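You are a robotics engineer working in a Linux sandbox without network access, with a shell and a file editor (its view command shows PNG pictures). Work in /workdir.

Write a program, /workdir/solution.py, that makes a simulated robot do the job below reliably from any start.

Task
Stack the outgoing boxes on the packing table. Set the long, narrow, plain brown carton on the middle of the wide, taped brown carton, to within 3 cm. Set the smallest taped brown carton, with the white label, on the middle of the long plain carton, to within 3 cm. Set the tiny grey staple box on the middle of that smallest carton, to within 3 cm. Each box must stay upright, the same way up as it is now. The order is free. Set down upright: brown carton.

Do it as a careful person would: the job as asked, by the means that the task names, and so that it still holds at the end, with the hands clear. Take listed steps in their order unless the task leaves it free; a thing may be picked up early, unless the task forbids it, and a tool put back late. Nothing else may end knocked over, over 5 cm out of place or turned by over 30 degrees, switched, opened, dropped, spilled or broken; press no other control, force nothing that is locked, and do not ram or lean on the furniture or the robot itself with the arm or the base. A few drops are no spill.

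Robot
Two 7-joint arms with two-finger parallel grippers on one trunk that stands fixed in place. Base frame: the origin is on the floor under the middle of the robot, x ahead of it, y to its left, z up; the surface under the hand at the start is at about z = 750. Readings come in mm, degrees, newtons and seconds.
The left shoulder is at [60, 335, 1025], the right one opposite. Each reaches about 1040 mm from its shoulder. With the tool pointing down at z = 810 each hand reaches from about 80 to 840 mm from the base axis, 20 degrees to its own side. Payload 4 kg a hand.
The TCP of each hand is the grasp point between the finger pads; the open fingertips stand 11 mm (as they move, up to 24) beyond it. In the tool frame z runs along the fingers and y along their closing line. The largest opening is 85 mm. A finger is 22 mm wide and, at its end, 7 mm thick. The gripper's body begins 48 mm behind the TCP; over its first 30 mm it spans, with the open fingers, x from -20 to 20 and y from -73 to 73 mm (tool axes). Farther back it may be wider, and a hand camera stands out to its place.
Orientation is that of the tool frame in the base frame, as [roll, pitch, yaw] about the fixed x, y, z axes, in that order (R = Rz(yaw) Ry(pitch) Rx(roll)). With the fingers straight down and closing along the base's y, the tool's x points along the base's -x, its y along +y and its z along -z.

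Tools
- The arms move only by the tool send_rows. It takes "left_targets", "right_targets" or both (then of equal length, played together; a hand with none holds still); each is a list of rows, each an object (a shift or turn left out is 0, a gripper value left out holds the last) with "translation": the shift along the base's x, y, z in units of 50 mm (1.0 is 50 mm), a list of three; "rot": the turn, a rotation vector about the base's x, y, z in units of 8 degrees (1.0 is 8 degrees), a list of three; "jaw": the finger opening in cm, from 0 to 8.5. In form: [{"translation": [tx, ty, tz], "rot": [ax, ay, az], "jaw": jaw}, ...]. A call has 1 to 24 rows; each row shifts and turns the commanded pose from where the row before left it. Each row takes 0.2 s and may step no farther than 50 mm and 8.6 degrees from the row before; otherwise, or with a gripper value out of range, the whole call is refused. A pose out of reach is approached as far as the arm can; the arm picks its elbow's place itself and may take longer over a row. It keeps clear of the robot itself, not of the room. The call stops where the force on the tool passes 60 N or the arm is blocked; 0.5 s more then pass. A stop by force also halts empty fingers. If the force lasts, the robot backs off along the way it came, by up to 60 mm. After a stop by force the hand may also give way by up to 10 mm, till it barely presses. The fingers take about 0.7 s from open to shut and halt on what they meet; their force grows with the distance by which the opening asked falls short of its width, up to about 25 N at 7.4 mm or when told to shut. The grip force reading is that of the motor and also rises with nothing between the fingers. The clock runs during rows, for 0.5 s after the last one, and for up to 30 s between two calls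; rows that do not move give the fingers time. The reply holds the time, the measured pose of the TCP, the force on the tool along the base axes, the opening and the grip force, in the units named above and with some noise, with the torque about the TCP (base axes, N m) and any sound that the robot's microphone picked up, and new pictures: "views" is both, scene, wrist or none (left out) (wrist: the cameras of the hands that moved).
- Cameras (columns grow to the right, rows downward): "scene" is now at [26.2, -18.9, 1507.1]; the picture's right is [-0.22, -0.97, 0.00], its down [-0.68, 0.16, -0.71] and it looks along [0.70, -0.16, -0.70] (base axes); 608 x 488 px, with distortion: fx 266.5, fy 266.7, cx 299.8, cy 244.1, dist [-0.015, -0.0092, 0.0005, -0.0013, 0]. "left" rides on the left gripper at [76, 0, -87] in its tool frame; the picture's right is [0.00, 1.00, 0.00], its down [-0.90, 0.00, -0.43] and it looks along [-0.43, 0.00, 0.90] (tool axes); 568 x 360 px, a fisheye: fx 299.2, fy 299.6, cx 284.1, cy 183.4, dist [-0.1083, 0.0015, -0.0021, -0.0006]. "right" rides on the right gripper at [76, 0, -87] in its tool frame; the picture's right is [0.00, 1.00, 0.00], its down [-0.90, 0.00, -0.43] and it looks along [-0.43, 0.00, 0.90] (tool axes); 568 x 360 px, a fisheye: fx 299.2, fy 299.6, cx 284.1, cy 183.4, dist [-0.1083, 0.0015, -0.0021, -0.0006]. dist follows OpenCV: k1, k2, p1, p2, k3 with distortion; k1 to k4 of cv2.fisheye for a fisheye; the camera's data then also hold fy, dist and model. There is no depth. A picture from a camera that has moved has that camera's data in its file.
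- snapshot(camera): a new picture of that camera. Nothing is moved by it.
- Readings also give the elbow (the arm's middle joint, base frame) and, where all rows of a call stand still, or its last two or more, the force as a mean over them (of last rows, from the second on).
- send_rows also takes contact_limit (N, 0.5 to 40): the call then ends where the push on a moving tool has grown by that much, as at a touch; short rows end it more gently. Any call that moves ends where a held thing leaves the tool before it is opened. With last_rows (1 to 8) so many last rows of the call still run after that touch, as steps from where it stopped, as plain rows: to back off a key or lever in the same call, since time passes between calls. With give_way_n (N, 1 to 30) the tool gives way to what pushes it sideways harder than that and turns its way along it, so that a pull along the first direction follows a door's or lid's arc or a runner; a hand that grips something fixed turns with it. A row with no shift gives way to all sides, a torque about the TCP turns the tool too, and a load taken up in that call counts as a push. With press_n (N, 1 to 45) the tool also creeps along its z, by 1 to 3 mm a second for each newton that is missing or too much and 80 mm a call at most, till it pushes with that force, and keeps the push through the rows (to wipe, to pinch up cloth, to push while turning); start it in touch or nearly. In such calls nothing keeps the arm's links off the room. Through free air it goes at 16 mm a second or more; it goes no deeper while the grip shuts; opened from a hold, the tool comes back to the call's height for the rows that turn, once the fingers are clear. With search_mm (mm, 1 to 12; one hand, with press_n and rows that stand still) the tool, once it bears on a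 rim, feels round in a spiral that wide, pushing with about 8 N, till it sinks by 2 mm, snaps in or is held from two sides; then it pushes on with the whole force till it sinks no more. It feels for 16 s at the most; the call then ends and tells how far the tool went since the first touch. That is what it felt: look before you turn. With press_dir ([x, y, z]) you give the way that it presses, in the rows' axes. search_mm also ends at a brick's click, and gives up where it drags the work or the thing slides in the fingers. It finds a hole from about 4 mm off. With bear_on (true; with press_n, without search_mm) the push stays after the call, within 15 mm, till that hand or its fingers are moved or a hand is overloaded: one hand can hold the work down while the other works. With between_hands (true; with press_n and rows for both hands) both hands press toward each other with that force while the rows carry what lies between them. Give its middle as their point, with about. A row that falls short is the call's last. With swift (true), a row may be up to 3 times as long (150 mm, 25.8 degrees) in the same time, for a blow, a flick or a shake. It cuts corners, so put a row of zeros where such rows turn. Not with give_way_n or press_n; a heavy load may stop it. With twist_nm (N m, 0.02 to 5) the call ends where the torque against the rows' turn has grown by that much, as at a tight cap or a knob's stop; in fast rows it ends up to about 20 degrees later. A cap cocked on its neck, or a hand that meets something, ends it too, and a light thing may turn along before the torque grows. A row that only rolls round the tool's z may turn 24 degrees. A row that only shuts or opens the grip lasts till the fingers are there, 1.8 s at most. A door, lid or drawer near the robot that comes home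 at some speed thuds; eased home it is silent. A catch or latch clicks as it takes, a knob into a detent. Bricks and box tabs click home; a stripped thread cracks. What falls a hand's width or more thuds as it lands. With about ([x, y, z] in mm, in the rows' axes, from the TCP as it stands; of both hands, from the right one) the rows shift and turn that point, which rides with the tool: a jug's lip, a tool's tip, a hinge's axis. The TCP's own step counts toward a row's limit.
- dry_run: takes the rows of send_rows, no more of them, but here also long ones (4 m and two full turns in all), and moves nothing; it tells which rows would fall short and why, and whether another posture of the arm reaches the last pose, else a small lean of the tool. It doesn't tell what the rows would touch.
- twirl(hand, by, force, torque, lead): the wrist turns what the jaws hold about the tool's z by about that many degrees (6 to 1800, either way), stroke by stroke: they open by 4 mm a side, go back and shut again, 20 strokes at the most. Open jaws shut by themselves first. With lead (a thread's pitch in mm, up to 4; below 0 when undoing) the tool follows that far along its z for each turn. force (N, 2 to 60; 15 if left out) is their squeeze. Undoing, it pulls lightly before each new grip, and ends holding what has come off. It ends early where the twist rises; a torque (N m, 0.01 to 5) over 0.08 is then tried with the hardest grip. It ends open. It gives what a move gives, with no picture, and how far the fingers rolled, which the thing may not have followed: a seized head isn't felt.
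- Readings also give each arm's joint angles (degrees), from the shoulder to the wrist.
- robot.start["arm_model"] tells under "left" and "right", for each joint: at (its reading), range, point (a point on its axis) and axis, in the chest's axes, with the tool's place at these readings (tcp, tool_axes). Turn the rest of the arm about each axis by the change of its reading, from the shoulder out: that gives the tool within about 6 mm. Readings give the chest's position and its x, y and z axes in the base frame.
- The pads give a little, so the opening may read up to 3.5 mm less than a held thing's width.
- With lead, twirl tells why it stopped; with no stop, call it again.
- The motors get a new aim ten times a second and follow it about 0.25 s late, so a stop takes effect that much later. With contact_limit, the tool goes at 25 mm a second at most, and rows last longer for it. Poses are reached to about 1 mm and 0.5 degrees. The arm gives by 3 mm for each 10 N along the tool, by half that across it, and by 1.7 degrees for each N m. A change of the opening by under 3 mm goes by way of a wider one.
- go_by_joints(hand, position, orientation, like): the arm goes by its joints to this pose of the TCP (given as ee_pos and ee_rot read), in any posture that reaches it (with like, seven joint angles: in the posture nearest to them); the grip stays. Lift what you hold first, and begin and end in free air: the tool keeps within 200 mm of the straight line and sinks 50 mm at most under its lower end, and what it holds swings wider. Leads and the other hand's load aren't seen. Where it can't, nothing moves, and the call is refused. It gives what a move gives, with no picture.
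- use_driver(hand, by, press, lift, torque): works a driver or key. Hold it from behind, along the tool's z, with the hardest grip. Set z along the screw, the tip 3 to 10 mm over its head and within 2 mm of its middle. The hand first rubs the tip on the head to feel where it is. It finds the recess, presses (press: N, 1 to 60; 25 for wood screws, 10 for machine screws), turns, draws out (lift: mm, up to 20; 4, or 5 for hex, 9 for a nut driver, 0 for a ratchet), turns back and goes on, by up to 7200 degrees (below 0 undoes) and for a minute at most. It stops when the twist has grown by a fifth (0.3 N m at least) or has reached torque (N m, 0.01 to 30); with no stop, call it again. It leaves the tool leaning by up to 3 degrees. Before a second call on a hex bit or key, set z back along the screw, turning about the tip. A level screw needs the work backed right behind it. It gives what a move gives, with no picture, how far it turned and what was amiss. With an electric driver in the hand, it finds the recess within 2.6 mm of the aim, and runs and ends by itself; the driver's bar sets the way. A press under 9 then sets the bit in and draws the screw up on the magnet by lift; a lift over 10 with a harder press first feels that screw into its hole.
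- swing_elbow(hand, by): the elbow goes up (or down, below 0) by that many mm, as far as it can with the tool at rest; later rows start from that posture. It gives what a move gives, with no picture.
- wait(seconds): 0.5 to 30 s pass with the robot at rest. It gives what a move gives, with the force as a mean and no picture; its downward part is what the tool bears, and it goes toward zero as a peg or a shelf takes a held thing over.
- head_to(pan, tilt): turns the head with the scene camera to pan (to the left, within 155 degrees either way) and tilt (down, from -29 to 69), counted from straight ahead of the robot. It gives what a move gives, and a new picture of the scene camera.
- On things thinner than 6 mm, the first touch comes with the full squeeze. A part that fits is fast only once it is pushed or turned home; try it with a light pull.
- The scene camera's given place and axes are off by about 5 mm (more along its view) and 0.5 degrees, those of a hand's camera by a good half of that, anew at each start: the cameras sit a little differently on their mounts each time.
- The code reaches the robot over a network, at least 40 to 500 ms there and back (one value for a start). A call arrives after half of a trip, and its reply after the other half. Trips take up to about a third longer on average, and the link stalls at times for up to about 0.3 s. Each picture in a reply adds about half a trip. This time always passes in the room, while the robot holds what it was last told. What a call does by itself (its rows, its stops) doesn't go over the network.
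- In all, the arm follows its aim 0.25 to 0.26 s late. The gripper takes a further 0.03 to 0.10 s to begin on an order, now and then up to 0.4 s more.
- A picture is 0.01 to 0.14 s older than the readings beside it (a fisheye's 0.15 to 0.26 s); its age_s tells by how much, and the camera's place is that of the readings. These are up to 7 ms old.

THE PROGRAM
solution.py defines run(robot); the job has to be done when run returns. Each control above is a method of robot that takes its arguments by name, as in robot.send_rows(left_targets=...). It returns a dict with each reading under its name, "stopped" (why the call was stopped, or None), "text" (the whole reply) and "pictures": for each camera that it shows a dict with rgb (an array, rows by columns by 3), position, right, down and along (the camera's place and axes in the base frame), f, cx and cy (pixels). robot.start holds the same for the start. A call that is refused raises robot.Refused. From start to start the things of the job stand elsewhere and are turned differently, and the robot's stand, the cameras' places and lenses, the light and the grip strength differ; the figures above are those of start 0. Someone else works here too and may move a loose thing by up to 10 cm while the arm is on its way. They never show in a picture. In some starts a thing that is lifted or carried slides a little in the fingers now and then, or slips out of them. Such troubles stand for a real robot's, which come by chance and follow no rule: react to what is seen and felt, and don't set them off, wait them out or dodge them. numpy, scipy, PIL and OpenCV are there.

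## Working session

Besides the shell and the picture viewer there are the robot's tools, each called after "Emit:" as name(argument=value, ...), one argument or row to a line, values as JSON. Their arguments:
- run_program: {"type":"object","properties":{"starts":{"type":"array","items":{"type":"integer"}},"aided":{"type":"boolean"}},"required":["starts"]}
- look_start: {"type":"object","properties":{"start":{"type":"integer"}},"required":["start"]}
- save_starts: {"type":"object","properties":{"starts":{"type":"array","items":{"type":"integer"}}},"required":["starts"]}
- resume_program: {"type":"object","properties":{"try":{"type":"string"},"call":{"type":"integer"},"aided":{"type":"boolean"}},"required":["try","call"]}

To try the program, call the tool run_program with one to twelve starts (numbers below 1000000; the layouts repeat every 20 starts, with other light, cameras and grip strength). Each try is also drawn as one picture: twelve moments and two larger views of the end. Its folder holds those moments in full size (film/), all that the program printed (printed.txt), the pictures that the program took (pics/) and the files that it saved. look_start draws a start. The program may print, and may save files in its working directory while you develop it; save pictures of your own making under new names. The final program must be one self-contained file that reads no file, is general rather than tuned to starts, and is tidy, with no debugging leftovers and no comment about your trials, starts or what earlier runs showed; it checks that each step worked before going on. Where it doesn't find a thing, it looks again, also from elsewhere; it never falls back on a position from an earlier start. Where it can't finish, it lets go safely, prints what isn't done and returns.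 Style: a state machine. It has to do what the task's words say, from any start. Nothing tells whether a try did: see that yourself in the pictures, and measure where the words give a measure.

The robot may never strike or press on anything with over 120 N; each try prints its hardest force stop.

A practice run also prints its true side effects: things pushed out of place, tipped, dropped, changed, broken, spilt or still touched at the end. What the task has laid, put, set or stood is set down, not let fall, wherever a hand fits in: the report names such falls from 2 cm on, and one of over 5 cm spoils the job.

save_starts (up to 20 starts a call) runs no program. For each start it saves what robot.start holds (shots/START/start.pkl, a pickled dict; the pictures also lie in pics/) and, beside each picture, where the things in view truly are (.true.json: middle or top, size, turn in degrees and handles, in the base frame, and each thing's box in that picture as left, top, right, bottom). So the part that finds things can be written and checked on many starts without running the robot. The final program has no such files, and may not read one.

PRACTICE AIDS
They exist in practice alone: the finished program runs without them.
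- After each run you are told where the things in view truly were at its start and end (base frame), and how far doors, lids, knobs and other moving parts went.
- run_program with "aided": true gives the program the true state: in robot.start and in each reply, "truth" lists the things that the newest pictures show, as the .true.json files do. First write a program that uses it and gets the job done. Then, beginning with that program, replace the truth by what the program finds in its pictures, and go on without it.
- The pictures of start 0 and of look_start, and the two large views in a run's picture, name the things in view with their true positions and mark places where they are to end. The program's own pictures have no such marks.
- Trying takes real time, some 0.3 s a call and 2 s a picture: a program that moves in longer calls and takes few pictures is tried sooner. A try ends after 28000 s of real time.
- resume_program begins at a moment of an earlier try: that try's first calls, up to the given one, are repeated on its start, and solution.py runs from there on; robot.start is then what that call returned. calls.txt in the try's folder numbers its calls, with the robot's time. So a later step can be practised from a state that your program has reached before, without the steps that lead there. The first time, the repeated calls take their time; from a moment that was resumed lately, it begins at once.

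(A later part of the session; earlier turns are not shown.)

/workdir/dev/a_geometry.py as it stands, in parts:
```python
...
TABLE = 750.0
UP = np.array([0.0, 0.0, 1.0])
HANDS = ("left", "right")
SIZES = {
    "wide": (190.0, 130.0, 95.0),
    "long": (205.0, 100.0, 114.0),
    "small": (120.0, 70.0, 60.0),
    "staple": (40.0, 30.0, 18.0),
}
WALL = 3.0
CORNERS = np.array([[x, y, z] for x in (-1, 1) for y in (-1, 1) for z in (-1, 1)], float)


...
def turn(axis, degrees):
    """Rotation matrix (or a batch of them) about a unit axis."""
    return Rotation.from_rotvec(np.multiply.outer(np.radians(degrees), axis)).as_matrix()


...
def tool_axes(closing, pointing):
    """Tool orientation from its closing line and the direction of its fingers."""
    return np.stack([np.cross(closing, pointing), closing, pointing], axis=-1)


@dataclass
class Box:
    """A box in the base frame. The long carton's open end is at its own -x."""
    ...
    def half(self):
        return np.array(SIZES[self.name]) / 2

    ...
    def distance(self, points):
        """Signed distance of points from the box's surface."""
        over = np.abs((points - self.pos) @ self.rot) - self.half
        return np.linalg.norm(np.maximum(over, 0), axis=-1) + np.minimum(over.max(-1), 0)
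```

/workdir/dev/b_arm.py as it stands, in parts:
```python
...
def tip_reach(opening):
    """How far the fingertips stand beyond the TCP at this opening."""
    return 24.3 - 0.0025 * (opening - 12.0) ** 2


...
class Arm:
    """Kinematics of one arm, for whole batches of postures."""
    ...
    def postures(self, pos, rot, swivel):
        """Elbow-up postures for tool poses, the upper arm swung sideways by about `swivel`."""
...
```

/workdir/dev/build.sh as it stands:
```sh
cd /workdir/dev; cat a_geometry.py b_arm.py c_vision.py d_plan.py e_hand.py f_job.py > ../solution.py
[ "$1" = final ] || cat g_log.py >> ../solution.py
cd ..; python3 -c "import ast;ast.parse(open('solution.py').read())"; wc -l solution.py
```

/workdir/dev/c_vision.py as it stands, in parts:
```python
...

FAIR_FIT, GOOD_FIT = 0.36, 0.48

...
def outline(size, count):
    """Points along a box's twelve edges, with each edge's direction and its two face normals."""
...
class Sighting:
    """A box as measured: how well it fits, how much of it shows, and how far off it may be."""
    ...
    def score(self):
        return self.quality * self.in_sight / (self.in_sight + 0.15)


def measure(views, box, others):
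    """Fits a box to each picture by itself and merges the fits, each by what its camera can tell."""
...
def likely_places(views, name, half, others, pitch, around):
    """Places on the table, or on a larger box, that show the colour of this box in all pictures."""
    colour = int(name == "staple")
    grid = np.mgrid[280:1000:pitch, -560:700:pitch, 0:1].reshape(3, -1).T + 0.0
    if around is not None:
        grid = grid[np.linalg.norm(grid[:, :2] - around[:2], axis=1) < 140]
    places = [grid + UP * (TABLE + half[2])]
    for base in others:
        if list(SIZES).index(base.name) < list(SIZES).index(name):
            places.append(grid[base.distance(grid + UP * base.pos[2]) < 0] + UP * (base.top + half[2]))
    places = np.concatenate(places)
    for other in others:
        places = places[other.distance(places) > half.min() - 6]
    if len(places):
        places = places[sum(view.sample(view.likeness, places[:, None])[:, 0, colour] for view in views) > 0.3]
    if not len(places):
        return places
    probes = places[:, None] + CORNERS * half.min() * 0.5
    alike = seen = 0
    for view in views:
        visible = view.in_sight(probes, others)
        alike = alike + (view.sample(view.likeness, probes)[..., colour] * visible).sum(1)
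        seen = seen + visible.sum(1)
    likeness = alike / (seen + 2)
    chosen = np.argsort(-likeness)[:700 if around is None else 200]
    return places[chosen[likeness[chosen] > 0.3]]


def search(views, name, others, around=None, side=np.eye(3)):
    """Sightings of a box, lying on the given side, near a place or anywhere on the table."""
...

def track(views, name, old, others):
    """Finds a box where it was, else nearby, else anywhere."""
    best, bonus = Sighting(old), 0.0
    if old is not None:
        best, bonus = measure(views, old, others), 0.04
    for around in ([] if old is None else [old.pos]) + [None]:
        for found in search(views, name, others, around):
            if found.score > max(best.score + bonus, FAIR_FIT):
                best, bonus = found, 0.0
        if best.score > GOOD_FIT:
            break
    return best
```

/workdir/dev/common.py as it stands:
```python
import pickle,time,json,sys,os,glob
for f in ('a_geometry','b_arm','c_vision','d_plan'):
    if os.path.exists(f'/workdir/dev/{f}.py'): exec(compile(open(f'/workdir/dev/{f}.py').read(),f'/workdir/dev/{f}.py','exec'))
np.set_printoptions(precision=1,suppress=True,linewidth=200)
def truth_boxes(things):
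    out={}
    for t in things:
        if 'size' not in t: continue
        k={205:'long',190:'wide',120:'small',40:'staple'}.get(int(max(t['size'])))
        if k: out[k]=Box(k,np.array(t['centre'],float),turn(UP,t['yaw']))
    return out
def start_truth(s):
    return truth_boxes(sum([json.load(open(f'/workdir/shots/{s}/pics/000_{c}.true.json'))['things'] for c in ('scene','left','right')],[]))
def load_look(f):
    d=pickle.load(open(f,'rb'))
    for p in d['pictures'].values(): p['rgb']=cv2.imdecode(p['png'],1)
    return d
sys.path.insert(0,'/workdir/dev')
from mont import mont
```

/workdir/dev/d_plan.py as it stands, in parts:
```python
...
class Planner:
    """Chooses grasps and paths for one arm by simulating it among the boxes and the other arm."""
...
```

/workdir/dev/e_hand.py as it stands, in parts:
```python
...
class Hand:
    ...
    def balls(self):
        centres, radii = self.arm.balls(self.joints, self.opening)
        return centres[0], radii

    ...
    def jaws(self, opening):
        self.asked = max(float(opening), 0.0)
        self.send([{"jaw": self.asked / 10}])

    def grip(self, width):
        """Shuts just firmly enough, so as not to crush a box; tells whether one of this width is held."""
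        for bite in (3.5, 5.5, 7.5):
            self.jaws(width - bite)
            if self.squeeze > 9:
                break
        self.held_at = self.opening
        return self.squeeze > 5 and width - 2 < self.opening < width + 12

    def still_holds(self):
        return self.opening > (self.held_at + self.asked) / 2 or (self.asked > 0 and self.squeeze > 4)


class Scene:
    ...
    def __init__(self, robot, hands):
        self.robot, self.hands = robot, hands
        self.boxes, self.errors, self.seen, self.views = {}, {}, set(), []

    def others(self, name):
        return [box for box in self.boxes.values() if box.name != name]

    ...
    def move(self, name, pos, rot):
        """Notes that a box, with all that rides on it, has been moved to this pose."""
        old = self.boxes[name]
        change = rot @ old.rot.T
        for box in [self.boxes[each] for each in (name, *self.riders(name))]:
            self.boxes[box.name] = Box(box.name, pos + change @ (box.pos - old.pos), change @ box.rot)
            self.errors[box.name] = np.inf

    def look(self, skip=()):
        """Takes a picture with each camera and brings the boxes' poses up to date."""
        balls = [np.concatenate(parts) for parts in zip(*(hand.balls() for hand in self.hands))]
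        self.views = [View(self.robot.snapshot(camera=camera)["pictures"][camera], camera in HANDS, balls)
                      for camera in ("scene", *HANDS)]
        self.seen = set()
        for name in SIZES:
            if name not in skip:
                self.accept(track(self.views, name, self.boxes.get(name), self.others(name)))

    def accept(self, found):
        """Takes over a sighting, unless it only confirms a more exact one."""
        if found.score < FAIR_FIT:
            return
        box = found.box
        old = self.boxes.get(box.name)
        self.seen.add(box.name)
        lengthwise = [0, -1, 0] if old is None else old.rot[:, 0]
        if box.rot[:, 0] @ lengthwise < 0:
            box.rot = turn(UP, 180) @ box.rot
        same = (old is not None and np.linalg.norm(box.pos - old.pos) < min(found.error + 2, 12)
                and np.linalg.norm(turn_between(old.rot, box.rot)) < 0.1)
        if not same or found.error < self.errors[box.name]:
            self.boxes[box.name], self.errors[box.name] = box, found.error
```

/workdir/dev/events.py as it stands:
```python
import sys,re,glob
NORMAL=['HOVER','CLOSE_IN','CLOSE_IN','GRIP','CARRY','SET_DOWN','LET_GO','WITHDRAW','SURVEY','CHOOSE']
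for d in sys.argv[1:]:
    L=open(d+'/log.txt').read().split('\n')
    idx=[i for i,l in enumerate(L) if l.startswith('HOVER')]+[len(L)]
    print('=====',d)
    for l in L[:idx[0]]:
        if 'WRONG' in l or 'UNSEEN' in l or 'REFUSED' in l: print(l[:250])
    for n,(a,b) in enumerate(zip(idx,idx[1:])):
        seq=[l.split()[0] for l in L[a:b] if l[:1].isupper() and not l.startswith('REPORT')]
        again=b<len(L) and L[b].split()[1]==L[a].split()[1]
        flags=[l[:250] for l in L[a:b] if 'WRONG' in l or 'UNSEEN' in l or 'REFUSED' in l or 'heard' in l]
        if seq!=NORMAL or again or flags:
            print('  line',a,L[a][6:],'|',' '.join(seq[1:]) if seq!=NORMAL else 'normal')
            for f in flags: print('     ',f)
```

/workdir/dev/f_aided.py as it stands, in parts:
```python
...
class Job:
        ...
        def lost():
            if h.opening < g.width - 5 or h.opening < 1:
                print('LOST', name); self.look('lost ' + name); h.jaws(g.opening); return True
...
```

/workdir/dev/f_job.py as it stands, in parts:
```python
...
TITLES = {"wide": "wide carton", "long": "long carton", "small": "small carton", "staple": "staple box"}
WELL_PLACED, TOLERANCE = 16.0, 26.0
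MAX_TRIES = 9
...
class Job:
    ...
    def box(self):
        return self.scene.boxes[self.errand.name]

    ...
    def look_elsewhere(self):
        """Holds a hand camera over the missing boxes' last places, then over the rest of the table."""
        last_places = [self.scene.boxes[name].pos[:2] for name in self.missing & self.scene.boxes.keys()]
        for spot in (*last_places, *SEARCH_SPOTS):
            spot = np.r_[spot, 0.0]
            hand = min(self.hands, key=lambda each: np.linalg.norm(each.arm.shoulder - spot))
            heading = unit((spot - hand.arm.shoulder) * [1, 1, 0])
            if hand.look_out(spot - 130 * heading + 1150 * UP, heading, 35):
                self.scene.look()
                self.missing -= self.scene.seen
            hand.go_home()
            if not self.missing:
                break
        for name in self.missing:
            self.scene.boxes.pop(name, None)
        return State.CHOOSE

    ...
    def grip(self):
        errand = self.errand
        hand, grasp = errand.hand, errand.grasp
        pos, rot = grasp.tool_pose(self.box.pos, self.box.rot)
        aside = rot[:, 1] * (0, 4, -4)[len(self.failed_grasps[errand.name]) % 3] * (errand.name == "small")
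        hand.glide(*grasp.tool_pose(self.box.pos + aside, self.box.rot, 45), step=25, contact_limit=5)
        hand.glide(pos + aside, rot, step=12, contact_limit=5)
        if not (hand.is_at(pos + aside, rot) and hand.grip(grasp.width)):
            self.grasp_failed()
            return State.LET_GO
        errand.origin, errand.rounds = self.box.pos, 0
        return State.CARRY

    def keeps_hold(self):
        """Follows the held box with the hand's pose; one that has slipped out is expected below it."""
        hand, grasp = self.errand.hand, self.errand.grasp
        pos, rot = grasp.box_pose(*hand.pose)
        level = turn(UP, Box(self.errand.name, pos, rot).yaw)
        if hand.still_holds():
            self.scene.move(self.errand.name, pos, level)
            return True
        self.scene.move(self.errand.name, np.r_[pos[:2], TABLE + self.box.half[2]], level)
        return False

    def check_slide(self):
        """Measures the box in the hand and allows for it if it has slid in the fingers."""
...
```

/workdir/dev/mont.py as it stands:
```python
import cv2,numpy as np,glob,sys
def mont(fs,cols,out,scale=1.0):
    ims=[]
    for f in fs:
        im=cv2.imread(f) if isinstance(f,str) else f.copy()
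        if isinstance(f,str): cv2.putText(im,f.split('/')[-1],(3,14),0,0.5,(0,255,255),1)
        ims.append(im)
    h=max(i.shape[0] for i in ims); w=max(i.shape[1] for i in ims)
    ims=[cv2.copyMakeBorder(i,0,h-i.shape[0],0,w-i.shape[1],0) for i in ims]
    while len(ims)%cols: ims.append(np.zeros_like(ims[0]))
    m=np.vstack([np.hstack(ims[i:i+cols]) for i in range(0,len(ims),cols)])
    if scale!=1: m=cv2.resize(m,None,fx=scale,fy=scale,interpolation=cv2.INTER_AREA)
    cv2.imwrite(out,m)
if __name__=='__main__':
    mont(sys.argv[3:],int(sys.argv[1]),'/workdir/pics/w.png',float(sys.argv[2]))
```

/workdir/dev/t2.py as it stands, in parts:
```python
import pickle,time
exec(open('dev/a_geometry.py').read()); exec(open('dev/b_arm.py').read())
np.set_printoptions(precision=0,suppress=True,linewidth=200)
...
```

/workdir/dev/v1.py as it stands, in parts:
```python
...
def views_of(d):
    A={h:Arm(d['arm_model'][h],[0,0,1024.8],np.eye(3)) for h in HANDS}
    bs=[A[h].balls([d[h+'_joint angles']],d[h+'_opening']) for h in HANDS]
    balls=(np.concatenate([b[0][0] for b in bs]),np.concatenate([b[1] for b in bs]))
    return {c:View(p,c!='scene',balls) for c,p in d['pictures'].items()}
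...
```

```bash
cd /workdir; python3 - <<'EOF'
s=open('dev/c_vision.py').read()
s=s.replace("return self.quality * self.in_sight / (self.in_sight + 0.15)","return self.quality * self.in_sight / (self.in_sight + 0.3)")
s=s.replace("FAIR_FIT, GOOD_FIT = 0.36, 0.48","FAIR_FIT, GOOD_FIT = 0.34, 0.44")
s=s[:s.index("def track(")]+'''def fits_among(box, others):
    """Whether a box can lie there without reaching into a larger one."""
    points = outline(SIZES[box.name], 3)[0] @ box.rot.T + box.pos
    return all(other.distance(points).min() > -10 for other in others if is_larger(other.name, box.name))


def track(views, name, old, others):
    """Finds a box where it was, else nearby, else anywhere."""
    best, bonus = Sighting(old), 0.0
    if old is not None and fits_among((found := measure(views, old, others)).box, others):
        best, bonus = found, 0.04
    for around in ([] if old is None else [old.pos]) + [None]:
        for found in search(views, name, others, around):
            if found.score > max(best.score + bonus, FAIR_FIT) and fits_among(found.box, others):
                best, bonus = found, 0.0
        if best.score > GOOD_FIT:
            break
    return best
'''
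s=s.replace("if list(SIZES).index(base.name) < list(SIZES).index(name):","if is_larger(base.name, name):")
open('dev/c_vision.py','w').write(s)
s=open('dev/a_geometry.py').read()
s=s.replace('''@dataclass
class Box:''','''def is_larger(name, other):
    """Whether one box belongs lower in the stack than another."""
    return list(SIZES).index(name) < list(SIZES).index(other)


@dataclass
class Box:''')
s=s.replace("WALL = 3.0\n",'WALL = 3.0\nGRIP_FORCE = {"long": 25.0, "small": 18.0, "staple": 25.0}\n')
open('dev/a_geometry.py','w').write(s)

s=open('dev/e_hand.py').read()
a=s.index("    def grip(self, width):"); b=s.index("    def still_holds")
s=s[:a]+'''    def grip(self, width, force):
        """Shuts with about this force, so as not to crush a box; tells whether one of this width is held."""
        self.jaws(width - 3.5)
        if self.asked > 0 and 2 < self.squeeze < 0.85 * force:
            self.jaws(self.opening - (self.opening - self.asked) * force / self.squeeze)
        self.held_at = self.opening
        return self.squeeze > 5 and width - 2 < self.opening < width + 12

'''+s[b:]
s=s.replace("self.boxes, self.errors, self.seen, self.views = {}, {}, set(), []","self.boxes, self.errors, self.lost = {}, {}, {}\n        self.seen, self.views = set(), []")
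s=s.replace('''    def look(self, skip=()):''','''    def lose(self, name):
        """Notes that a box is not known to stand anywhere; its last pose is kept as a hint."""
        self.lost[name] = self.boxes.pop(name)

    def last_known(self, name):
        return self.boxes.get(name) or self.lost.get(name)

    def look(self, skip=()):''')
s=s.replace("self.accept(track(self.views, name, self.boxes.get(name), self.others(name)))","self.accept(track(self.views, name, self.last_known(name), self.others(name)))")
s=s.replace("old = self.boxes.get(box.name)\n","old = self.last_known(box.name)\n")
s=s.replace("same = (old is not None and","same = (box.name in self.boxes and")
open('dev/e_hand.py','w').write(s)

s=open('dev/f_job.py').read()
s=s.replace("hand.grip(grasp.width)","hand.grip(grasp.width, GRIP_FORCE[errand.name])")
s=s.replace('''        self.scene.move(self.errand.name, np.r_[pos[:2], TABLE + self.box.half[2]], level)
        return False''','''        self.scene.move(self.errand.name, np.r_[pos[:2], TABLE + self.box.half[2]], level)
        for name in (self.errand.name, *self.errand.riders):
            self.scene.lose(name)
        return False''')
s=s.replace("last_places = [self.scene.boxes[name].pos[:2] for name in self.missing & self.scene.boxes.keys()]","last_places = [box.pos[:2] for box in map(self.scene.last_known, self.missing) if box]")
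s=s.replace('''        for name in self.missing:
            self.scene.boxes.pop(name, None)''','''        for name in self.missing & self.scene.boxes.keys():
            self.scene.lose(name)''')
s=s.replace("WELL_PLACED, TOLERANCE = 16.0, 26.0","WELL_PLACED, TOLERANCE = 17.0, 26.0")
open('dev/f_job.py','w').write(s)
EOF
cat > dev/v8.py <<'EOF'
exec(open('dev/v1.py').read().split("if __name__")[0])
rng=np.random.default_rng(0); out=[]
fs=sorted(glob.glob(sys.argv[2]))[int(sys.argv[1])::2]
n=sys.argv[3]
for f in fs:
    d=load_look(f)
    if d['tag'].split()[0] not in ('SURVEY','LET_GO','CLOSE_IN') or (d['tag'].split()[0]=='CLOSE_IN' and n not in d['tag']): continue
    T=truth_boxes(d['truth'])
    if n not in T or n not in d['belief']: continue
    V=list(views_of(d).values()); t=T[n]
    O=[Box(k,*v) for k,v in d['belief'].items() if k!=n]
    g=Box(n,t.pos+np.r_[rng.normal(0,3,2),0],turn(UP,rng.normal(0,2))@t.rot)
    s=measure(V,g,O)
    found=[x for x in search(V,n,O,t.pos)+search(V,n,O) if fits_among(x.box,O)]
    good=[x.score for x in found if np.linalg.norm(x.box.pos-t.pos)<15]
    bad=max([x for x in found if np.linalg.norm(x.box.pos-t.pos)>=15],key=lambda x:x.score,default=Sighting(t))
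    out.append((f,d['tag'],t.foot>760,s.score,max(good+[0]),bad.score,bad.in_sight,bad.box.pos,t.pos))
pickle.dump(out,open(f'/tmp/v8_{sys.argv[1]}.pkl','wb'))
EOF
cat > dev/v8s.py <<'EOF'
import pickle,numpy as np
np.set_printoptions(precision=2,suppress=True,linewidth=200)
R=sum([pickle.load(open(f'/tmp/v8_{i}.pkl','rb')) for i in (0,1)],[])
for up in (0,1):
    A=np.array([r[3:6] for r in R if r[2]==up]); print('up' if up else 'table',len(A),'true',np.percentile(A[:,0],[0,5,50]),'searched',np.percentile(A[:,1],[0,5,50]),'false',np.percentile(A[:,2],[50,90,100]))
for r in sorted(R,key=lambda r:min(r[3],r[4])-r[5])[:14]: print(r[0][9:],r[1],np.array(r[3:7]),r[7].round(),r[8])
EOF
export OMP_NUM_THREADS=1 OPENBLAS_NUM_THREADS=1; (timeout 570 python3 dev/v8.py 0 'runs/009*/look_*.pkl' staple & timeout 570 python3 dev/v8.py 1 'runs/009*/look_*.pkl' staple; wait); python3 dev/v8s.py
```

```text
table 72 true [0.47 0.49 0.57] searched [0.46 0.49 0.57] false [0.   0.   0.38]
up 84 true [0.33 0.42 0.51] searched [0.35 0.42 0.51] false [0.   0.2  0.36]
start0/look_13.pkl LET_GO long [0.33 0.35 0.33 1.  ] [ 479. -558.  759.] [ 445. -221.  819.]
start0/look_08.pkl LET_GO long [0.41 0.43 0.34 1.  ] [ 479. -558.  759.] [ 445. -221.  819.]
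start6/look_15.pkl SURVEY long [0.45 0.43 0.31 2.  ] [ 885. -476.  759.] [ 509. -346.  819.]
start6/look_09.pkl SURVEY staple [0.43 0.45 0.3  2.  ] [ 885. -476.  759.] [ 509. -346.  819.]
start17/look_20.pkl SURVEY small [0.46 0.45 0.31 1.69] [ 664. -477.  759.] [ 622. -175. 1028.]
start0/look_23.pkl LET_GO small [0.5  0.51 0.34 1.  ] [318. 614. 759.] [ 589.  -60. 1028.]
start0/look_18.pkl LET_GO small [0.53 0.53 0.36 1.  ] [ 742. -412.  759.] [ 590.  -59. 1028.]
start18/look_02.pkl CLOSE_IN staple [0.57 0.56 0.38 0.72] [ 969. -182.  759.] [ 744. -143.  759.]
start6/look_20.pkl SURVEY small [0.5  0.52 0.29 2.  ] [ 887. -476.  759.] [ 569.   66. 1028.]
start15/look_18.pkl LET_GO small [0.52 0.52 0.29 2.  ] [ 416. -220.  759.] [ 646.  -14. 1028.]
start19/look_14.pkl LET_GO long [0.41 0.41 0.   0.  ] [ 464. -245.  819.] [ 464. -245.  819.]
start19/look_09.pkl SURVEY staple [0.42 0.42 0.   0.  ] [ 464. -245.  819.] [ 464. -245.  819.]
start6/look_14.pkl LET_GO long [0.42 0.42 0.   0.  ] [ 509. -346.  819.] [ 509. -346.  819.]
start19/look_15.pkl SURVEY long [0.42 0.42 0.   0.  ] [ 464. -245.  819.] [ 464. -245.  819.]
```

```bash
cd /workdir; cat > dev/v9.py <<'EOF'
exec(open('dev/v1.py').read().split("if __name__")[0])
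rng=np.random.default_rng(0); out=[]
for f in sorted(glob.glob('runs/00[589]*/look_*.pkl')):
    d=pickle.load(open(f,'rb'))
    if d['tag'].split()[0] not in ('SURVEY','survey'): continue
    T=truth_boxes(d['truth'])
    if len(T)<4 or T['staple'].foot>760: continue
    V=list(views_of(load_look(f)).values()); t=T['small']; O=[b for k,b in T.items() if k!='staple']
    out.append((max(measure(V,Box('staple',t.pos+[rng.normal(0,5),rng.normal(0,5),39],turn(UP,y)),O).score for y in (0,45,90,135)),f))
print(np.round([o[0] for o in sorted(out)],2).tolist(),max(out))
EOF
python3 dev/v9.py
```

```text
[0.11, 0.12, 0.13, 0.14, 0.15, 0.15, 0.15, 0.15, 0.15, 0.15, 0.15, 0.15, 0.15, 0.16, 0.16, 0.16, 0.16, 0.17, 0.17, 0.17, 0.17, 0.17, 0.18, 0.18, 0.19, 0.19, 0.19, 0.19, 0.2, 0.2, 0.21, 0.21, 0.21, 0.22, 0.22, 0.22, 0.23, 0.23] (np.float64(0.22812948423777793), 'runs/005_start10/look_00.pkl')
```

```bash
cd /workdir; sed -i 's/FAIR_FIT, GOOD_FIT = 0.34, 0.44/FAIR_FIT, GOOD_FIT = 0.30, 0.41/; s/max(best.score + bonus, FAIR_FIT)/max(best.score + bonus, GOOD_FIT)/' dev/c_vision.py; sh dev/build.sh
```

```text
1094 solution.py
```

Emit:
run_program(
  starts=[12,17,19,9,14,7,1,2,4,5,8,10],
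  aided=true,
)

```text
start 12: the program ran to its end; ended at 214 s after 98 calls; force stops 0; side effects: none; picture: runs/010_start12/film.png
truly, at the start (base frame, mm): open carton middle [397.0, 346.0, 807.0], turned -90.0 degrees; labelled carton middle [485.0, 60.0, 797.0], turned 132.0 degrees; labelled carton middle [430.0, -166.0, 780.0], turned -90.0 degrees; staple box middle [713.0, 55.0, 759.0], turned -72.0 degrees
truly, at the end (base frame, mm): open carton middle [485.0, 65.0, 902.0], turned -90.0 degrees; labelled carton middle [485.0, 60.0, 797.0], turned 132.0 degrees; labelled carton middle [485.0, 69.0, 989.0], turned -90.0 degrees; staple box middle [486.0, 67.0, 1028.0], turned -72.0 degrees
Done: the boxes are stacked.
stapleL longL smallR ['1', '2', '3']

start 17: the program ran to its end; ended at 223 s after 100 calls; force stops 0; side effects: none; picture: runs/010_start17/film.png
truly, at the start (base frame, mm): open carton middle [479.0, 140.0, 807.0], turned -90.0 degrees; labelled carton middle [618.0, -171.0, 797.0], turned -167.0 degrees; labelled carton middle [587.0, -379.0, 780.0], turned -90.0 degrees; staple box middle [771.0, -131.0, 759.0], turned 27.0 degrees
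truly, at the end (base frame, mm): open carton middle [621.0, -165.0, 902.0], turned -90.0 degrees; labelled carton middle [618.0, -171.0, 797.0], turned -167.0 degrees; labelled carton middle [621.0, -165.0, 989.0], turned -90.0 degrees; staple box middle [621.0, -166.0, 1028.0], turned 28.0 degrees
Done: the boxes are stacked.
stapleR longL smallR ['2', '5', '1']

start 19: the program ran to its end; ended at 290 s after 147 calls; force stops 0; side effects: none; picture: runs/010_start19/film.png
truly, at the start (base frame, mm): open carton middle [571.0, 451.0, 807.0], turned -90.0 degrees; labelled carton middle [609.0, -8.0, 797.0], turned 171.0 degrees; labelled carton middle [464.0, -243.0, 780.0], turned -90.0 degrees; staple box middle [785.0, -91.0, 759.0], turned -31.0 degrees
truly, at the end (base frame, mm): open carton middle [608.0, -8.0, 902.0], turned -94.0 degrees; labelled carton middle [609.0, -8.0, 797.0], turned 171.0 degrees; labelled carton middle [607.0, -13.0, 989.0], turned -105.0 degrees; staple box middle [606.0, -14.0, 1028.0], turned -47.0 degrees
Done: the boxes are stacked.
stapleR longL longL longL smallR ['1', '1', '4']

start 9: the program ran to its end; ended at 198 s after 99 calls; force stops 0; side effects: none; picture: runs/010_start9/film.png
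truly, at the start (base frame, mm): open carton middle [484.0, 321.0, 807.0], turned -90.0 degrees; labelled carton middle [538.0, 57.0, 797.0], turned 91.0 degrees; labelled carton middle [510.0, -272.0, 780.0], turned -90.0 degrees; staple box middle [663.0, 10.0, 759.0], turned -21.0 degrees; marker pen middle [660.0, -350.0, 759.0], turned -70.0 degrees
truly, at the end (base frame, mm): open carton middle [538.0, 58.0, 902.0], turned -90.0 degrees; labelled carton middle [538.0, 57.0, 797.0], turned 91.0 degrees; labelled carton middle [540.0, 55.0, 989.0], turned -90.0 degrees; staple box middle [539.0, 54.0, 1028.0], turned -9.0 degrees
Done: the boxes are stacked.
stapleR longL smallR ['2', '3', '1']

start 14: the program ran to its end; ended at 157 s after 67 calls; force stops 0; side effects: none; picture: runs/010_start14/film.png
truly, at the start (base frame, mm): open carton middle [625.0, 386.0, 807.0], turned -90.0 degrees; labelled carton middle [673.0, -98.0, 797.0], turned -172.0 degrees; labelled carton middle [557.0, -306.0, 780.0], turned -90.0 degrees; staple box middle [854.0, -33.0, 759.0], turned -150.0 degrees
truly, at the end (base frame, mm): open carton middle [674.0, -97.0, 902.0], turned -90.0 degrees; labelled carton middle [673.0, -98.0, 797.0], turned -172.0 degrees; labelled carton middle [677.0, -92.0, 989.0], turned -105.0 degrees; staple box middle [854.0, -33.0, 759.0], turned -150.0 degrees
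Not done: the staple box is not on the middle of the small carton.
longL smallR ['inf', '5', '3']

start 7: the program ran to its end; ended at 372 s after 150 calls; force stops 0; side effects: none; picture: runs/010_start7/film.png
truly, at the start (base frame, mm): open carton middle [453.0, 359.0, 807.0], turned -90.0 degrees; labelled carton middle [551.0, 10.0, 797.0], turned 82.0 degrees; labelled carton middle [480.0, -187.0, 780.0], turned -90.0 degrees; staple box middle [734.0, -35.0, 759.0], turned 111.0 degrees
truly, at the end (base frame, mm): open carton middle [512.0, 97.0, 902.0], turned -90.0 degrees; labelled carton middle [511.0, 96.0, 797.0], turned 80.0 degrees; labelled carton middle [519.0, 96.0, 989.0], turned -90.0 degrees; staple box middle [518.0, 98.0, 1028.0], turned 110.0 degrees
Done: the boxes are stacked.
stapleL stapleL stapleL longL smallR ['2', '4', '3']

start 1: the program ran to its end; ended at 189 s after 98 calls; force stops 0; side effects: none; picture: runs/010_start1/film.png
truly, at the start (base frame, mm): open carton middle [549.0, 206.0, 807.0], turned -90.0 degrees; labelled carton middle [532.0, -36.0, 797.0], turned 18.0 degrees; labelled carton middle [495.0, -280.0, 780.0], turned -90.0 degrees; staple box middle [776.0, -83.0, 759.0], turned -15.0 degrees; marker pen middle [660.0, -300.0, 759.0], turned -70.0 degrees
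truly, at the end (base frame, mm): open carton middle [532.0, -34.0, 902.0], turned -90.0 degrees; labelled carton middle [532.0, -36.0, 797.0], turned 18.0 degrees; labelled carton middle [530.0, -26.0, 989.0], turned -90.0 degrees; staple box middle [530.0, -22.0, 1028.0], turned -15.0 degrees
solution.py:303: RuntimeWarning: invalid value encountered in divide
  weight /= weight.sum(1, keepdims=True)
Done: the boxes are stacked.
stapleR longL smallR ['3', '2', '7']

start 2: the program ran to its end; ended at 200 s after 98 calls; force stops 0; side effects: none; picture: runs/010_start2/film.png
truly, at the start (base frame, mm): open carton middle [566.0, 186.0, 807.0], turned -90.0 degrees; labelled carton middle [524.0, -81.0, 797.0], turned 90.0 degrees; labelled carton middle [491.0, -269.0, 780.0], turned -90.0 degrees; staple box middle [852.0, -52.0, 759.0], turned 154.0 degrees
truly, at the end (base frame, mm): open carton middle [528.0, -79.0, 902.0], turned -90.0 degrees; labelled carton middle [524.0, -81.0, 797.0], turned 90.0 degrees; labelled carton middle [525.0, -77.0, 989.0], turned -90.0 degrees; staple box middle [527.0, -74.0, 1028.0], turned 153.0 degrees
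Done: the boxes are stacked.
stapleL longL smallR ['4', '3', '3']

start 4: the program ran to its end; ended at 257 s after 126 calls; force stops 0; side effects: none; picture: runs/010_start4/film.png
truly, at the start (base frame, mm): open carton middle [568.0, 292.0, 807.0], turned -90.0 degrees; labelled carton middle [561.0, -116.0, 797.0], turned 92.0 degrees; labelled carton middle [435.0, -342.0, 780.0], turned -90.0 degrees; staple box middle [854.0, -70.0, 759.0], turned 85.0 degrees
truly, at the end (base frame, mm): open carton middle [562.0, -114.0, 902.0], turned -107.0 degrees; labelled carton middle [561.0, -116.0, 797.0], turned 92.0 degrees; labelled carton middle [564.0, -112.0, 989.0], turned -91.0 degrees; staple box middle [566.0, -110.0, 1028.0], turned 25.0 degrees
Done: the boxes are stacked.
stapleR longL longL smallR ['7', '3', '1']

start 5: the program ran to its end; ended at 190 s after 98 calls; force stops 0; side effects: none; picture: runs/010_start5/film.png
truly, at the start (base frame, mm): open carton middle [386.0, 258.0, 807.0], turned -90.0 degrees; labelled carton middle [512.0, -27.0, 797.0], turned -15.0 degrees; labelled carton middle [426.0, -252.0, 780.0], turned -90.0 degrees; staple box middle [789.0, -28.0, 759.0], turned 115.0 degrees; marker pen middle [660.0, -300.0, 759.0], turned -70.0 degrees
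truly, at the end (base frame, mm): open carton middle [515.0, -27.0, 902.0], turned -90.0 degrees; labelled carton middle [512.0, -27.0, 797.0], turned -15.0 degrees; labelled carton middle [513.0, -34.0, 989.0], turned -90.0 degrees; staple box middle [514.0, -35.0, 1028.0], turned 145.0 degrees
Done: the boxes are stacked.
stapleR longL smallR ['1', '3', '8']

start 8: the program ran to its end; ended at 248 s after 98 calls; force stops 0; side effects: none; picture: runs/010_start8/film.png
truly, at the start (base frame, mm): open carton middle [572.0, 130.0, 807.0], turned -90.0 degrees; labelled carton middle [577.0, -167.0, 797.0], turned 86.0 degrees; labelled carton middle [423.0, -201.0, 780.0], turned -90.0 degrees; staple box middle [742.0, 51.0, 759.0], turned 5.0 degrees; marker pen middle [710.0, -350.0, 759.0], turned -70.0 degrees
truly, at the end (base frame, mm): open carton middle [578.0, -165.0, 902.0], turned -90.0 degrees; labelled carton middle [577.0, -167.0, 797.0], turned 86.0 degrees; labelled carton middle [579.0, -166.0, 989.0], turned -90.0 degrees; staple box middle [578.0, -167.0, 1028.0], turned 4.0 degrees
Done: the boxes are stacked.
stapleL longL smallR ['1', '4', '2']

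start 10: the program ran to its end; ended at 223 s after 100 calls; force stops 0; side effects: none; picture: runs/010_start10/film.png
truly, at the start (base frame, mm): open carton middle [512.0, 433.0, 807.0], turned -90.0 degrees; labelled carton middle [543.0, -20.0, 797.0], turned 18.0 degrees; labelled carton middle [513.0, -211.0, 780.0], turned -90.0 degrees; staple box middle [712.0, 45.0, 759.0], turned -166.0 degrees
truly, at the end (base frame, mm): open carton middle [544.0, -27.0, 902.0], turned -104.0 degrees; labelled carton middle [543.0, -20.0, 797.0], turned 18.0 degrees; labelled carton middle [545.0, -34.0, 989.0], turned -90.0 degrees; staple box middle [546.0, -33.0, 1028.0], turned -166.0 degrees
Done: the boxes are stacked.
stapleL longL smallR ['2', '5', '8']
```

```bash
cd /workdir; python3 dev/events.py runs/010_*; p(){ echo "--- $1"; sed -n "$2p" runs/010_start$1/log.txt | cut -c1-200 | grep -v "^[A-Z].*[a-z] $" ; }; p 14 1,12; p 7 11,40; p 19 44,100
```

```text
===== runs/010_start1
===== runs/010_start10
  line 11 staple staple->small left pointing [0.17, 0.04, -0.98] closing [0.23, -0.97, 0.0] | normal
         REFUSED go_by_joints it found no way there; nothing moved
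===== runs/010_start12
===== runs/010_start14
===== runs/010_start17
===== runs/010_start19
  line 45 long long->wide left pointing [0.5, -0.87, 0.0] closing [0.0, 0.0, 1.0] | CLOSE_IN CLOSE_IN GRIP LET_GO WITHDRAW SURVEY CHOOSE
  line 69 long long->wide left pointing [0.71, -0.71, 0.0] closing [0.0, 0.0, 1.0] | CLOSE_IN CLOSE_IN GRIP CARRY LET_GO WITHDRAW SURVEY CHOOSE
===== runs/010_start2
===== runs/010_start4
  line 45 long long->wide left pointing [0.35, -0.94, 0.0] closing [0.0, 0.0, 1.0] | CLOSE_IN CLOSE_IN GRIP LET_GO WITHDRAW SURVEY CHOOSE
  line 102 small small->long right pointing [0.0, 0.0, -1.0] closing [-1.0, 0.01, 0.0] | CLOSE_IN CLOSE_IN GRIP CARRY CARRY SET_DOWN LET_GO WITHDRAW SURVEY CHOOSE
===== runs/010_start5
===== runs/010_start7
  line 11 staple staple->small left pointing [0.13, -0.32, -0.94] closing [0.93, 0.37, 0.0] | CLOSE_IN CLOSE_IN GRIP CARRY LET_GO WITHDRAW SURVEY CHOOSE
  line 37 staple staple->small left pointing [0.12, -0.32, -0.94] closing [0.94, 0.35, 0.0] | CLOSE_IN CLOSE_IN GRIP CARRY LET_GO WITHDRAW SURVEY CHOOSE
         128.1 send l [573.6, -122.4, 902.4] [-1.3, -1.9, -0.3] 19.5 0.1 stopped in row 10 (left hand): the held thing left the tool; the commanded pose is now the measured one heard: thud
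===== runs/010_start8
===== runs/010_start9
--- 14
PREPARE 
     1.3 head r [425.0, -175.4, 1131.8] [0.6, 0.8, 0.3] 85.1 0.0  
      true long [625. 386. 807. -90.   0.]
      true wide [ 673.  -98.  797. -172.    0.]
      true small [ 557. -306.  780.  -90.    0.]
      true staple [ 854.  -33.  759. -150.    0.]
     5.3 go_b l [439.6, 390.0, 1189.8] [-0.6, 0.8, -0.3] 85.3 0.0  
     9.3 go_b r [439.6, -390.6, 1190.1] [0.1, -0.2, 0.3] 85.1 0.0  
SURVEY 
   look 00 | wi [677. -95. 798.] y-171 q0.59 s6 e5 | lo [629. 387. 807.] y-90 q0.63 s6 e4 | sm [ 561. -305.  780.] y-89 q0.52 s7 e4 | st [857. -33. 759.] y-152 q0.58 s8 e3  cpu 5.1
CHOOSE 
HOVER long long->wide left pointing [0.5, -0.86, 0.0] closing [0.0, 0.0, 1.0]
--- 7
CHOOSE 
HOVER staple staple->small left pointing [0.13, -0.32, -0.94] closing [0.93, 0.37, 0.0]
    30.5 go_b l [719.9, 13.6, 974.4] [0.0, -0.4, 0.5] 85.3 0.1  
    31.8 send l [720.0, 13.8, 974.3] [-0.1, 0.5, 0.2] 62.3 0.1  
   look 01 | wi [553.  16. 798.] y-99 q0.59 s7 e5 | lo [457. 371. 807.] y-90 q0.62 s12 e3 | sm [ 481. -181.  780.] y-90 q0.59 s6 e6 | st [734. -32. 759.] y-69 q0.62 s4 e3  cpu 3.6
    39.9 send l [725.0, -7.4, 840.4] [0.0, 0.2, 0.0] 62.3 0.0  
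   look 02 | wi [554.  17. 798.] y-98 q0.63 s7 e5 | lo [457. 373. 807.] y-90 q0.61 s13 e15 | sm [ 482. -179.  780.] y-90 q0.53 s7 e6 | st [734. -32. 759.] y-69 q0.62 s4 e3  cpu 3.2
    46.5 send l [725.2, -7.4, 840.9] [0.8, 0.2, -0.7] 62.3 0.1  
    48.3 send l [726.9, -13.3, 821.4] [-0.2, -0.5, -0.2] 62.3 0.1  
    51.1 send l [732.9, -27.2, 780.3] [-0.1, 0.2, 0.3] 62.3 0.1  
    52.7 send l [732.6, -27.6, 780.3] [-0.3, -0.2, 0.0] 29.9 7.8  
    53.9 send l [732.6, -27.5, 780.4] [0.0, -0.1, -0.1] 29.9 23.7  
    56.8 send l [732.9, -27.0, 902.2] [-0.3, 0.0, 0.8] 19.6 0.1 stopped in row 7 (left hand): the held thing left the tool; the commanded pose is now the measured one 
    58.3 send l [733.0, -27.0, 902.3] [0.1, 0.8, -0.3] 62.2 0.0  
    60.5 send l [725.1, -6.5, 963.7] [0.0, -0.6, 0.6] 61.6 0.0  
   look 03 | wi [553.  16. 798.] y-99 q0.60 s7 e5 | lo [457. 374. 807.] y-90 q0.61 s13 e15 | sm [ 481. -181.  780.] y-90 q0.59 s6 e6 | st [736. -33. 759.] y-69 q0.63 s4 e3  cpu 3.0
    66.7 send l [724.7, -4.9, 975.3] [0.2, 0.1, -0.3] 62.2 0.0  
    79.0 go_b l [439.9, 389.6, 1190.2] [-0.2, 0.0, 0.1] 61.4 0.0  
   look 04 | wi [555.  13. 798.] y-98 q0.67 s6 e5 | lo [456. 360. 807.] y-90 q0.65 s6 e3 | sm [ 483. -182.  780.] y-90 q0.59 s6 e6 | st [740. -32. 759.] y-69 q0.64 s7 e3  cpu 2.9
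HOVER staple staple->small left pointing [0.12, -0.32, -0.94] closing [0.94, 0.35, 0.0]
    98.8 go_b l [718.9, 11.6, 974.3] [0.7, 0.2, -0.1] 61.4 0.0  
    99.9 send l [719.0, 11.7, 974.5] [0.5, 0.2, 0.7] 61.4 0.1  
--- 19
   look 05 | wi [610.  -7. 798.] y-9 q0.62 s6 e2 | lo [574. 453. 807.] y-90 q0.59 s7 e4 | sm [ 464. -244.  780.] y-91 q0.53 s8 e2 | st [ 464. -242.  819.] y-31 q0.42 s10 e3  cpu 3.7
HOVER long long->wide left pointing [0.5, -0.87, 0.0] closing [0.0, 0.0, 1.0]
    80.9 go_b l [526.7, 622.3, 974.8] [0.8, 1.0, -0.5] 85.3 0.0  
    82.1 send l [526.8, 622.2, 974.6] [0.1, -0.2, -0.7] 42.1 0.1  
   look 06 | wi [610.  -2. 798.] y-9 q0.63 s8 e2 | lo [574. 456. 807.] y-90 q0.67 s6 e5 | sm [ 463. -240.  780.] y-90 q0.43 s10 e2 | st [ 464. -239.  819.] y-30 q0.39 s12 e3  cpu 4.3
    88.7 send l [524.8, 623.6, 862.9] [-0.2, 0.5, 0.8] 42.1 0.0  
   look 07 | wi [610.  -2. 798.] y-9 q0.61 s8 e2 | lo [571. 455. 807.] y-91 q0.58 s8 e5 | sm [ 463. -240.  780.] y-90 q0.43 s10 e2 | st [ 465. -238.  819.] y-30 q0.39 s12 e3  cpu 4.8
    95.2 send l [524.9, 623.7, 862.9] [0.5, 0.6, 0.9] 42.1 0.0  
    97.9 send l [550.7, 580.7, 862.9] [0.5, -0.4, -0.4] 42.1 0.1  
      true long [487. 416. 807. -85.   0.]
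   100.4 send l [573.6, 543.1, 862.5] [-0.1, 0.0, 0.5] 42.1 0.1  
   101.6 send l [573.2, 542.9, 862.5] [0.4, 0.2, 0.9] 0.0 17.3  
   102.7 send l [573.1, 542.9, 862.4] [0.1, 0.3, 0.6] 42.0 0.1  
   104.7 send l [525.1, 625.3, 862.6] [0.8, 0.5, -0.3] 42.0 0.0  
   look 08 | wi [609.  -2. 798.] y-9 q0.61 s8 e2 | lo [488. 422. 807.] y-85 q0.60 s10 e7 | sm [ 463. -240.  780.] y-90 q0.44 s10 e2 | st [ 464. -239.  819.] y-30 q0.39 s12 e3  cpu 4.2
   110.7 send l [525.4, 625.8, 975.3] [0.4, -0.9, 0.1] 42.0 0.1  
   114.9 go_b l [439.9, 389.8, 1189.6] [-0.8, 0.9, 0.8] 42.0 0.1  
   look 09 | wi [610.  -7. 798.] y-9 q0.62 s6 e2 | lo [489. 418. 807.] y-85 q0.62 s8 e3 | sm [ 464. -244.  780.] y-90 q0.53 s8 e2 | st [ 463. -243.  819.] y-32 q0.43 s10 e3  cpu 2.8
HOVER long long->wide left pointing [0.71, -0.71, 0.0] closing [0.0, 0.0, 1.0]
   123.1 go_b l [413.5, 571.4, 974.2] [0.0, 0.0, 0.0] 42.0 0.1  
   123.9 send l [413.5, 571.5, 974.2] [-0.9, 0.4, -0.2] 42.0 0.1  
   look 10 | wi [609.  -2. 798.] y-9 q0.63 s8 e2 | lo [488. 421. 807.] y-84 q0.65 s6 e5 | sm [ 463. -240.  780.] y-90 q0.43 s10 e2 | st [ 465. -239.  819.] y-32 q0.39 s12 e3  cpu 4.3
   130.7 send l [412.1, 573.9, 862.6] [-0.3, 0.2, 0.0] 42.0 0.1  
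   look 11 | wi [611.  -1. 798.] y-9 q0.62 s8 e2 | lo [489. 423. 807.] y-84 q0.68 s8 e5 | sm [ 466. -241.  780.] y-90 q0.52 s9 e2 | st [ 465. -239.  819.] y-29 q0.45 s10 e3  cpu 4.9
   137.3 send l [412.1, 573.9, 862.7] [-0.1, -0.8, -0.1] 42.0 0.2  
   139.9 send l [447.0, 538.9, 862.6] [-0.2, 0.7, 0.0] 42.0 0.0  
   142.4 send l [479.5, 507.6, 862.9] [0.3, -0.3, 0.5] 42.0 0.1  
   143.8 send l [479.3, 507.8, 862.8] [0.3, 0.9, -0.1] 2.8 22.0  
   146.0 send l [479.2, 507.2, 985.9] [0.5, -0.1, 0.2] 2.8 22.0  
      true long [487. 416. 930. -85.   0.]
   149.1 send l [556.6, 274.8, 985.8] [0.1, -0.6, -0.1] 0.0 19.7 stopped in row 13 (left hand): the held thing left the tool; the commanded pose is now the measured one 
      true long [532. 289. 807. -94.   0.]
   150.2 send l [557.3, 277.4, 985.2] [0.5, 0.5, -0.3] 42.1 0.1  
   152.2 send l [499.5, 354.8, 984.1] [0.8, -0.1, -0.1] 42.1 0.0  
   look 12 | wi [611.  -2. 798.] y-9 q0.59 s7 e2 | lo [533. 295. 807.] y-94 q0.66 s7 e6 | sm [ 462. -240.  780.] y-90 q0.43 s10 e2 | st [ 465. -238.  819.] y-30 q0.39 s12 e3  cpu 5.4
   159.0 send l [499.8, 357.1, 983.9] [0.0, 0.4, 0.1] 42.1 0.0  
   162.6 go_b l [439.9, 390.2, 1190.4] [-0.4, -0.1, -0.1] 42.1 0.1  
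   look 13 | wi [610.  -7. 798.] y-9 q0.63 s6 e2 | lo [534. 290. 807.] y-94 q0.60 s6 e2 | sm [ 464. -245.  780.] y-90 q0.53 s8 e2 | st [ 464. -242.  819.] y-32 q0.42 s10 e3  cpu 3.5
HOVER long long->wide left pointing [0.11, -0.99, 0.0] closing [0.0, 0.0, 1.0]
   172.4 go_b l [528.9, 471.0, 973.8] [0.3, 0.0, -0.1] 42.1 0.0  
   173.2 send l [528.9, 470.7, 974.0] [-0.7, 0.9, 0.2] 42.1 0.1  
```

```bash
cd /workdir; grep -B3 -A4 REFUSED runs/010_start10/log.txt | cut -c1-200; cat > dev/t6.py <<'EOF'
exec(open('dev/common.py').read())
d=load_look('runs/010_start14/look_00.pkl'); B={n:Box(n,*v) for n,v in d['belief'].items()}
A={h:Arm(d['arm_model'][h],[0,0,1024.8],np.eye(3)) for h in HANDS}
for h,o in (HANDS,HANDS[::-1]):
    c,r=A[o].balls([d[o+'_joint angles']],85); P=Planner(A[h],B,(c[0],r),-100)
    print(h,' cell: box gap / table gap / elbow / slack')
    for lean in (30,40,50,60,70):
        line='%d '%lean
        for az in (range(-90,21,10) if h=='left' else range(-20,91,10)):
            best=None
            heading=turn(UP,az)[:,0]; closing=np.cross(heading,UP); pointing=turn(closing,lean)@-UP
            rot=tool_axes(closing,pointing)
            lowest=tip_reach(30)*-pointing[2]+11*np.sin(np.radians(lean))
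            pos=B['staple'].pos+UP*(4+lowest-9)-14*pointing*[1,1,0]
            q,miss=A[h].postures(pos[None],rot[None],0)
            if miss[0]>2: line+='|%4d      -      '%az; continue
            ce,ra=A[h].balls(q,62)
            line+='|%4d %3d %2d %2d %2d'%(az,min((b.distance(ce)-ra).min() for n,b in B.items() if n!='staple'),(ce[0,12:,2]-ra[12:]).min()-750,q[0,3],np.minimum(q-A[h].low,A[h].high-q).min())
        print(line)
EOF
python3 dev/t6.py
```

```text
   look 04 | wi [544. -15. 798.] y-162 q0.55 s8 e2 | lo [517. 437. 807.] y-90 q0.54 s29 e3 | sm [ 515. -210.  780.] y-90 q0.65 s4 e2 | st [ 516. -210.  819.] y-164 q0.51 s4 e2  cpu 3.9
WITHDRAW staple 
    72.9 send l [497.8, -215.2, 975.4] [-0.3, 0.0, -0.4] 62.0 0.0  
   REFUSED go_by_joints it found no way there; nothing moved
    74.8 send l [438.5, -215.9, 1016.4] [-1.5, -0.9, 0.3] 62.0 0.0  
    83.8 go_b l [440.1, 389.6, 1189.9] [0.3, -0.1, 0.0] 62.0 0.0  
SURVEY staple 
   look 05 | wi [545. -19. 798.] y-162 q0.63 s6 e3 | lo [512. 436. 807.] y-90 q0.64 s8 e3 | sm [ 514. -208.  780.] y-90 q0.56 s6 e2 | st [ 513. -209.  819.] y-166 q0.52 s6 e2  cpu 3.8
left  cell: box gap / table gap / elbow / slack
30 | -90      -      | -80      -      | -70      -      | -60      -      | -50  -1 36  7  5| -40  -3 36 21 19| -30  -2 36 26 24| -20   0 36 27 25| -10   0 36 23 21|   0  -1 36 10  8|  10      -      |  20      -      
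40 | -90      -      | -80      -      | -70      -      | -60  -3 32 25 23| -50 -11 32 38 36| -40 -14 32 45 43| -30 -15 32 49 47| -20 -14 32 49 47| -10 -19 32 46 44|   0 -22 32 40 38|  10 -22 32 28 26|  20      -      
50 | -90      -      | -80      -      | -70   8 28 17 15| -60  -3 28 39 37| -50 -15 28 51 49| -40 -22 28 58 53| -30 -25 28 61 57| -20 -27 28 62 57| -10 -40 28 60 55|   0 -42 28 53 51|  10 -43 28 42 40|  20 -42 28 22 20
60 | -90      -      | -80      -      | -70  12 22 26 24| -60  -2 22 46 40| -50 -13 22 57 41| -40 -26 22 65 47| -30 -33 22 69 54| -20 -33 22 70 55| -10 -42 22 67 50|   0 -56 22 61 44|  10 -57 22 50 42|  20 -55 22 31 29
70 | -90      -      | -80      -      | -70  -6 14 27 25| -60 -11 14 48 30| -50 -15 14 60 28| -40 -21 14 68 37| -30 -38 14 72 49| -20 -39 14 74 51| -10 -39 14 71 40|   0 -59 14 64 32|  10 -71 14 52 33|  20 -71 14 32 30
right  cell: box gap / table gap / elbow / slack
30 | -20   0 36  0 -1| -10   0 36 26 24|   0  -1 36 35 33|  10  -2 36 39 37|  20  -1 36 41 39|  30   0 36 39 37|  40   0 36 35 33|  50  -2 36 26 24|  60  -3 36  6  4|  70      -      |  80      -      |  90      -      
40 | -20 -14 32 33 31| -10 -19 32 45 43|   0 -22 32 53 51|  10 -22 32 57 55|  20 -21 32 58 56|  30 -19 32 57 55|  40 -14 32 52 50|  50 -15 32 45 43|  60 -14 32 33 31|  70 -10 32  7  5|  80      -      |  90      -      
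50 | -20 -27 28 44 42| -10 -40 28 56 52|   0 -42 28 64 55|  10 -43 28 69 59|  20 -42 28 70 60|  30 -39 28 68 58|  40 -32 28 63 54|  50 -24 28 55 50|  60 -22 28 44 42|  70 -16 28 25 23|  80      -      |  90      -      
60 | -20 -33 22 50 43| -10 -42 22 63 44|   0 -56 22 71 47|  10 -57 22 76 54|  20 -55 22 77 58|  30 -50 22 74 53|  40 -46 22 69 45|  50 -46 22 61 41|  60 -36 22 49 41|  70 -21 22 30 28|  80      -      |  90      -      
70 | -20 -39 14 51 34| -10 -39 14 65 32|   0 -59 14 74 35|  10 -71 14 79 47|  20 -71 14 80 54|  30 -71 14 77 47|  40 -70 14 72 33|  50 -50 14 63 29|  60 -32 14 50 31|  70 -24 14 30 28|  80      -      |  90      -      
```

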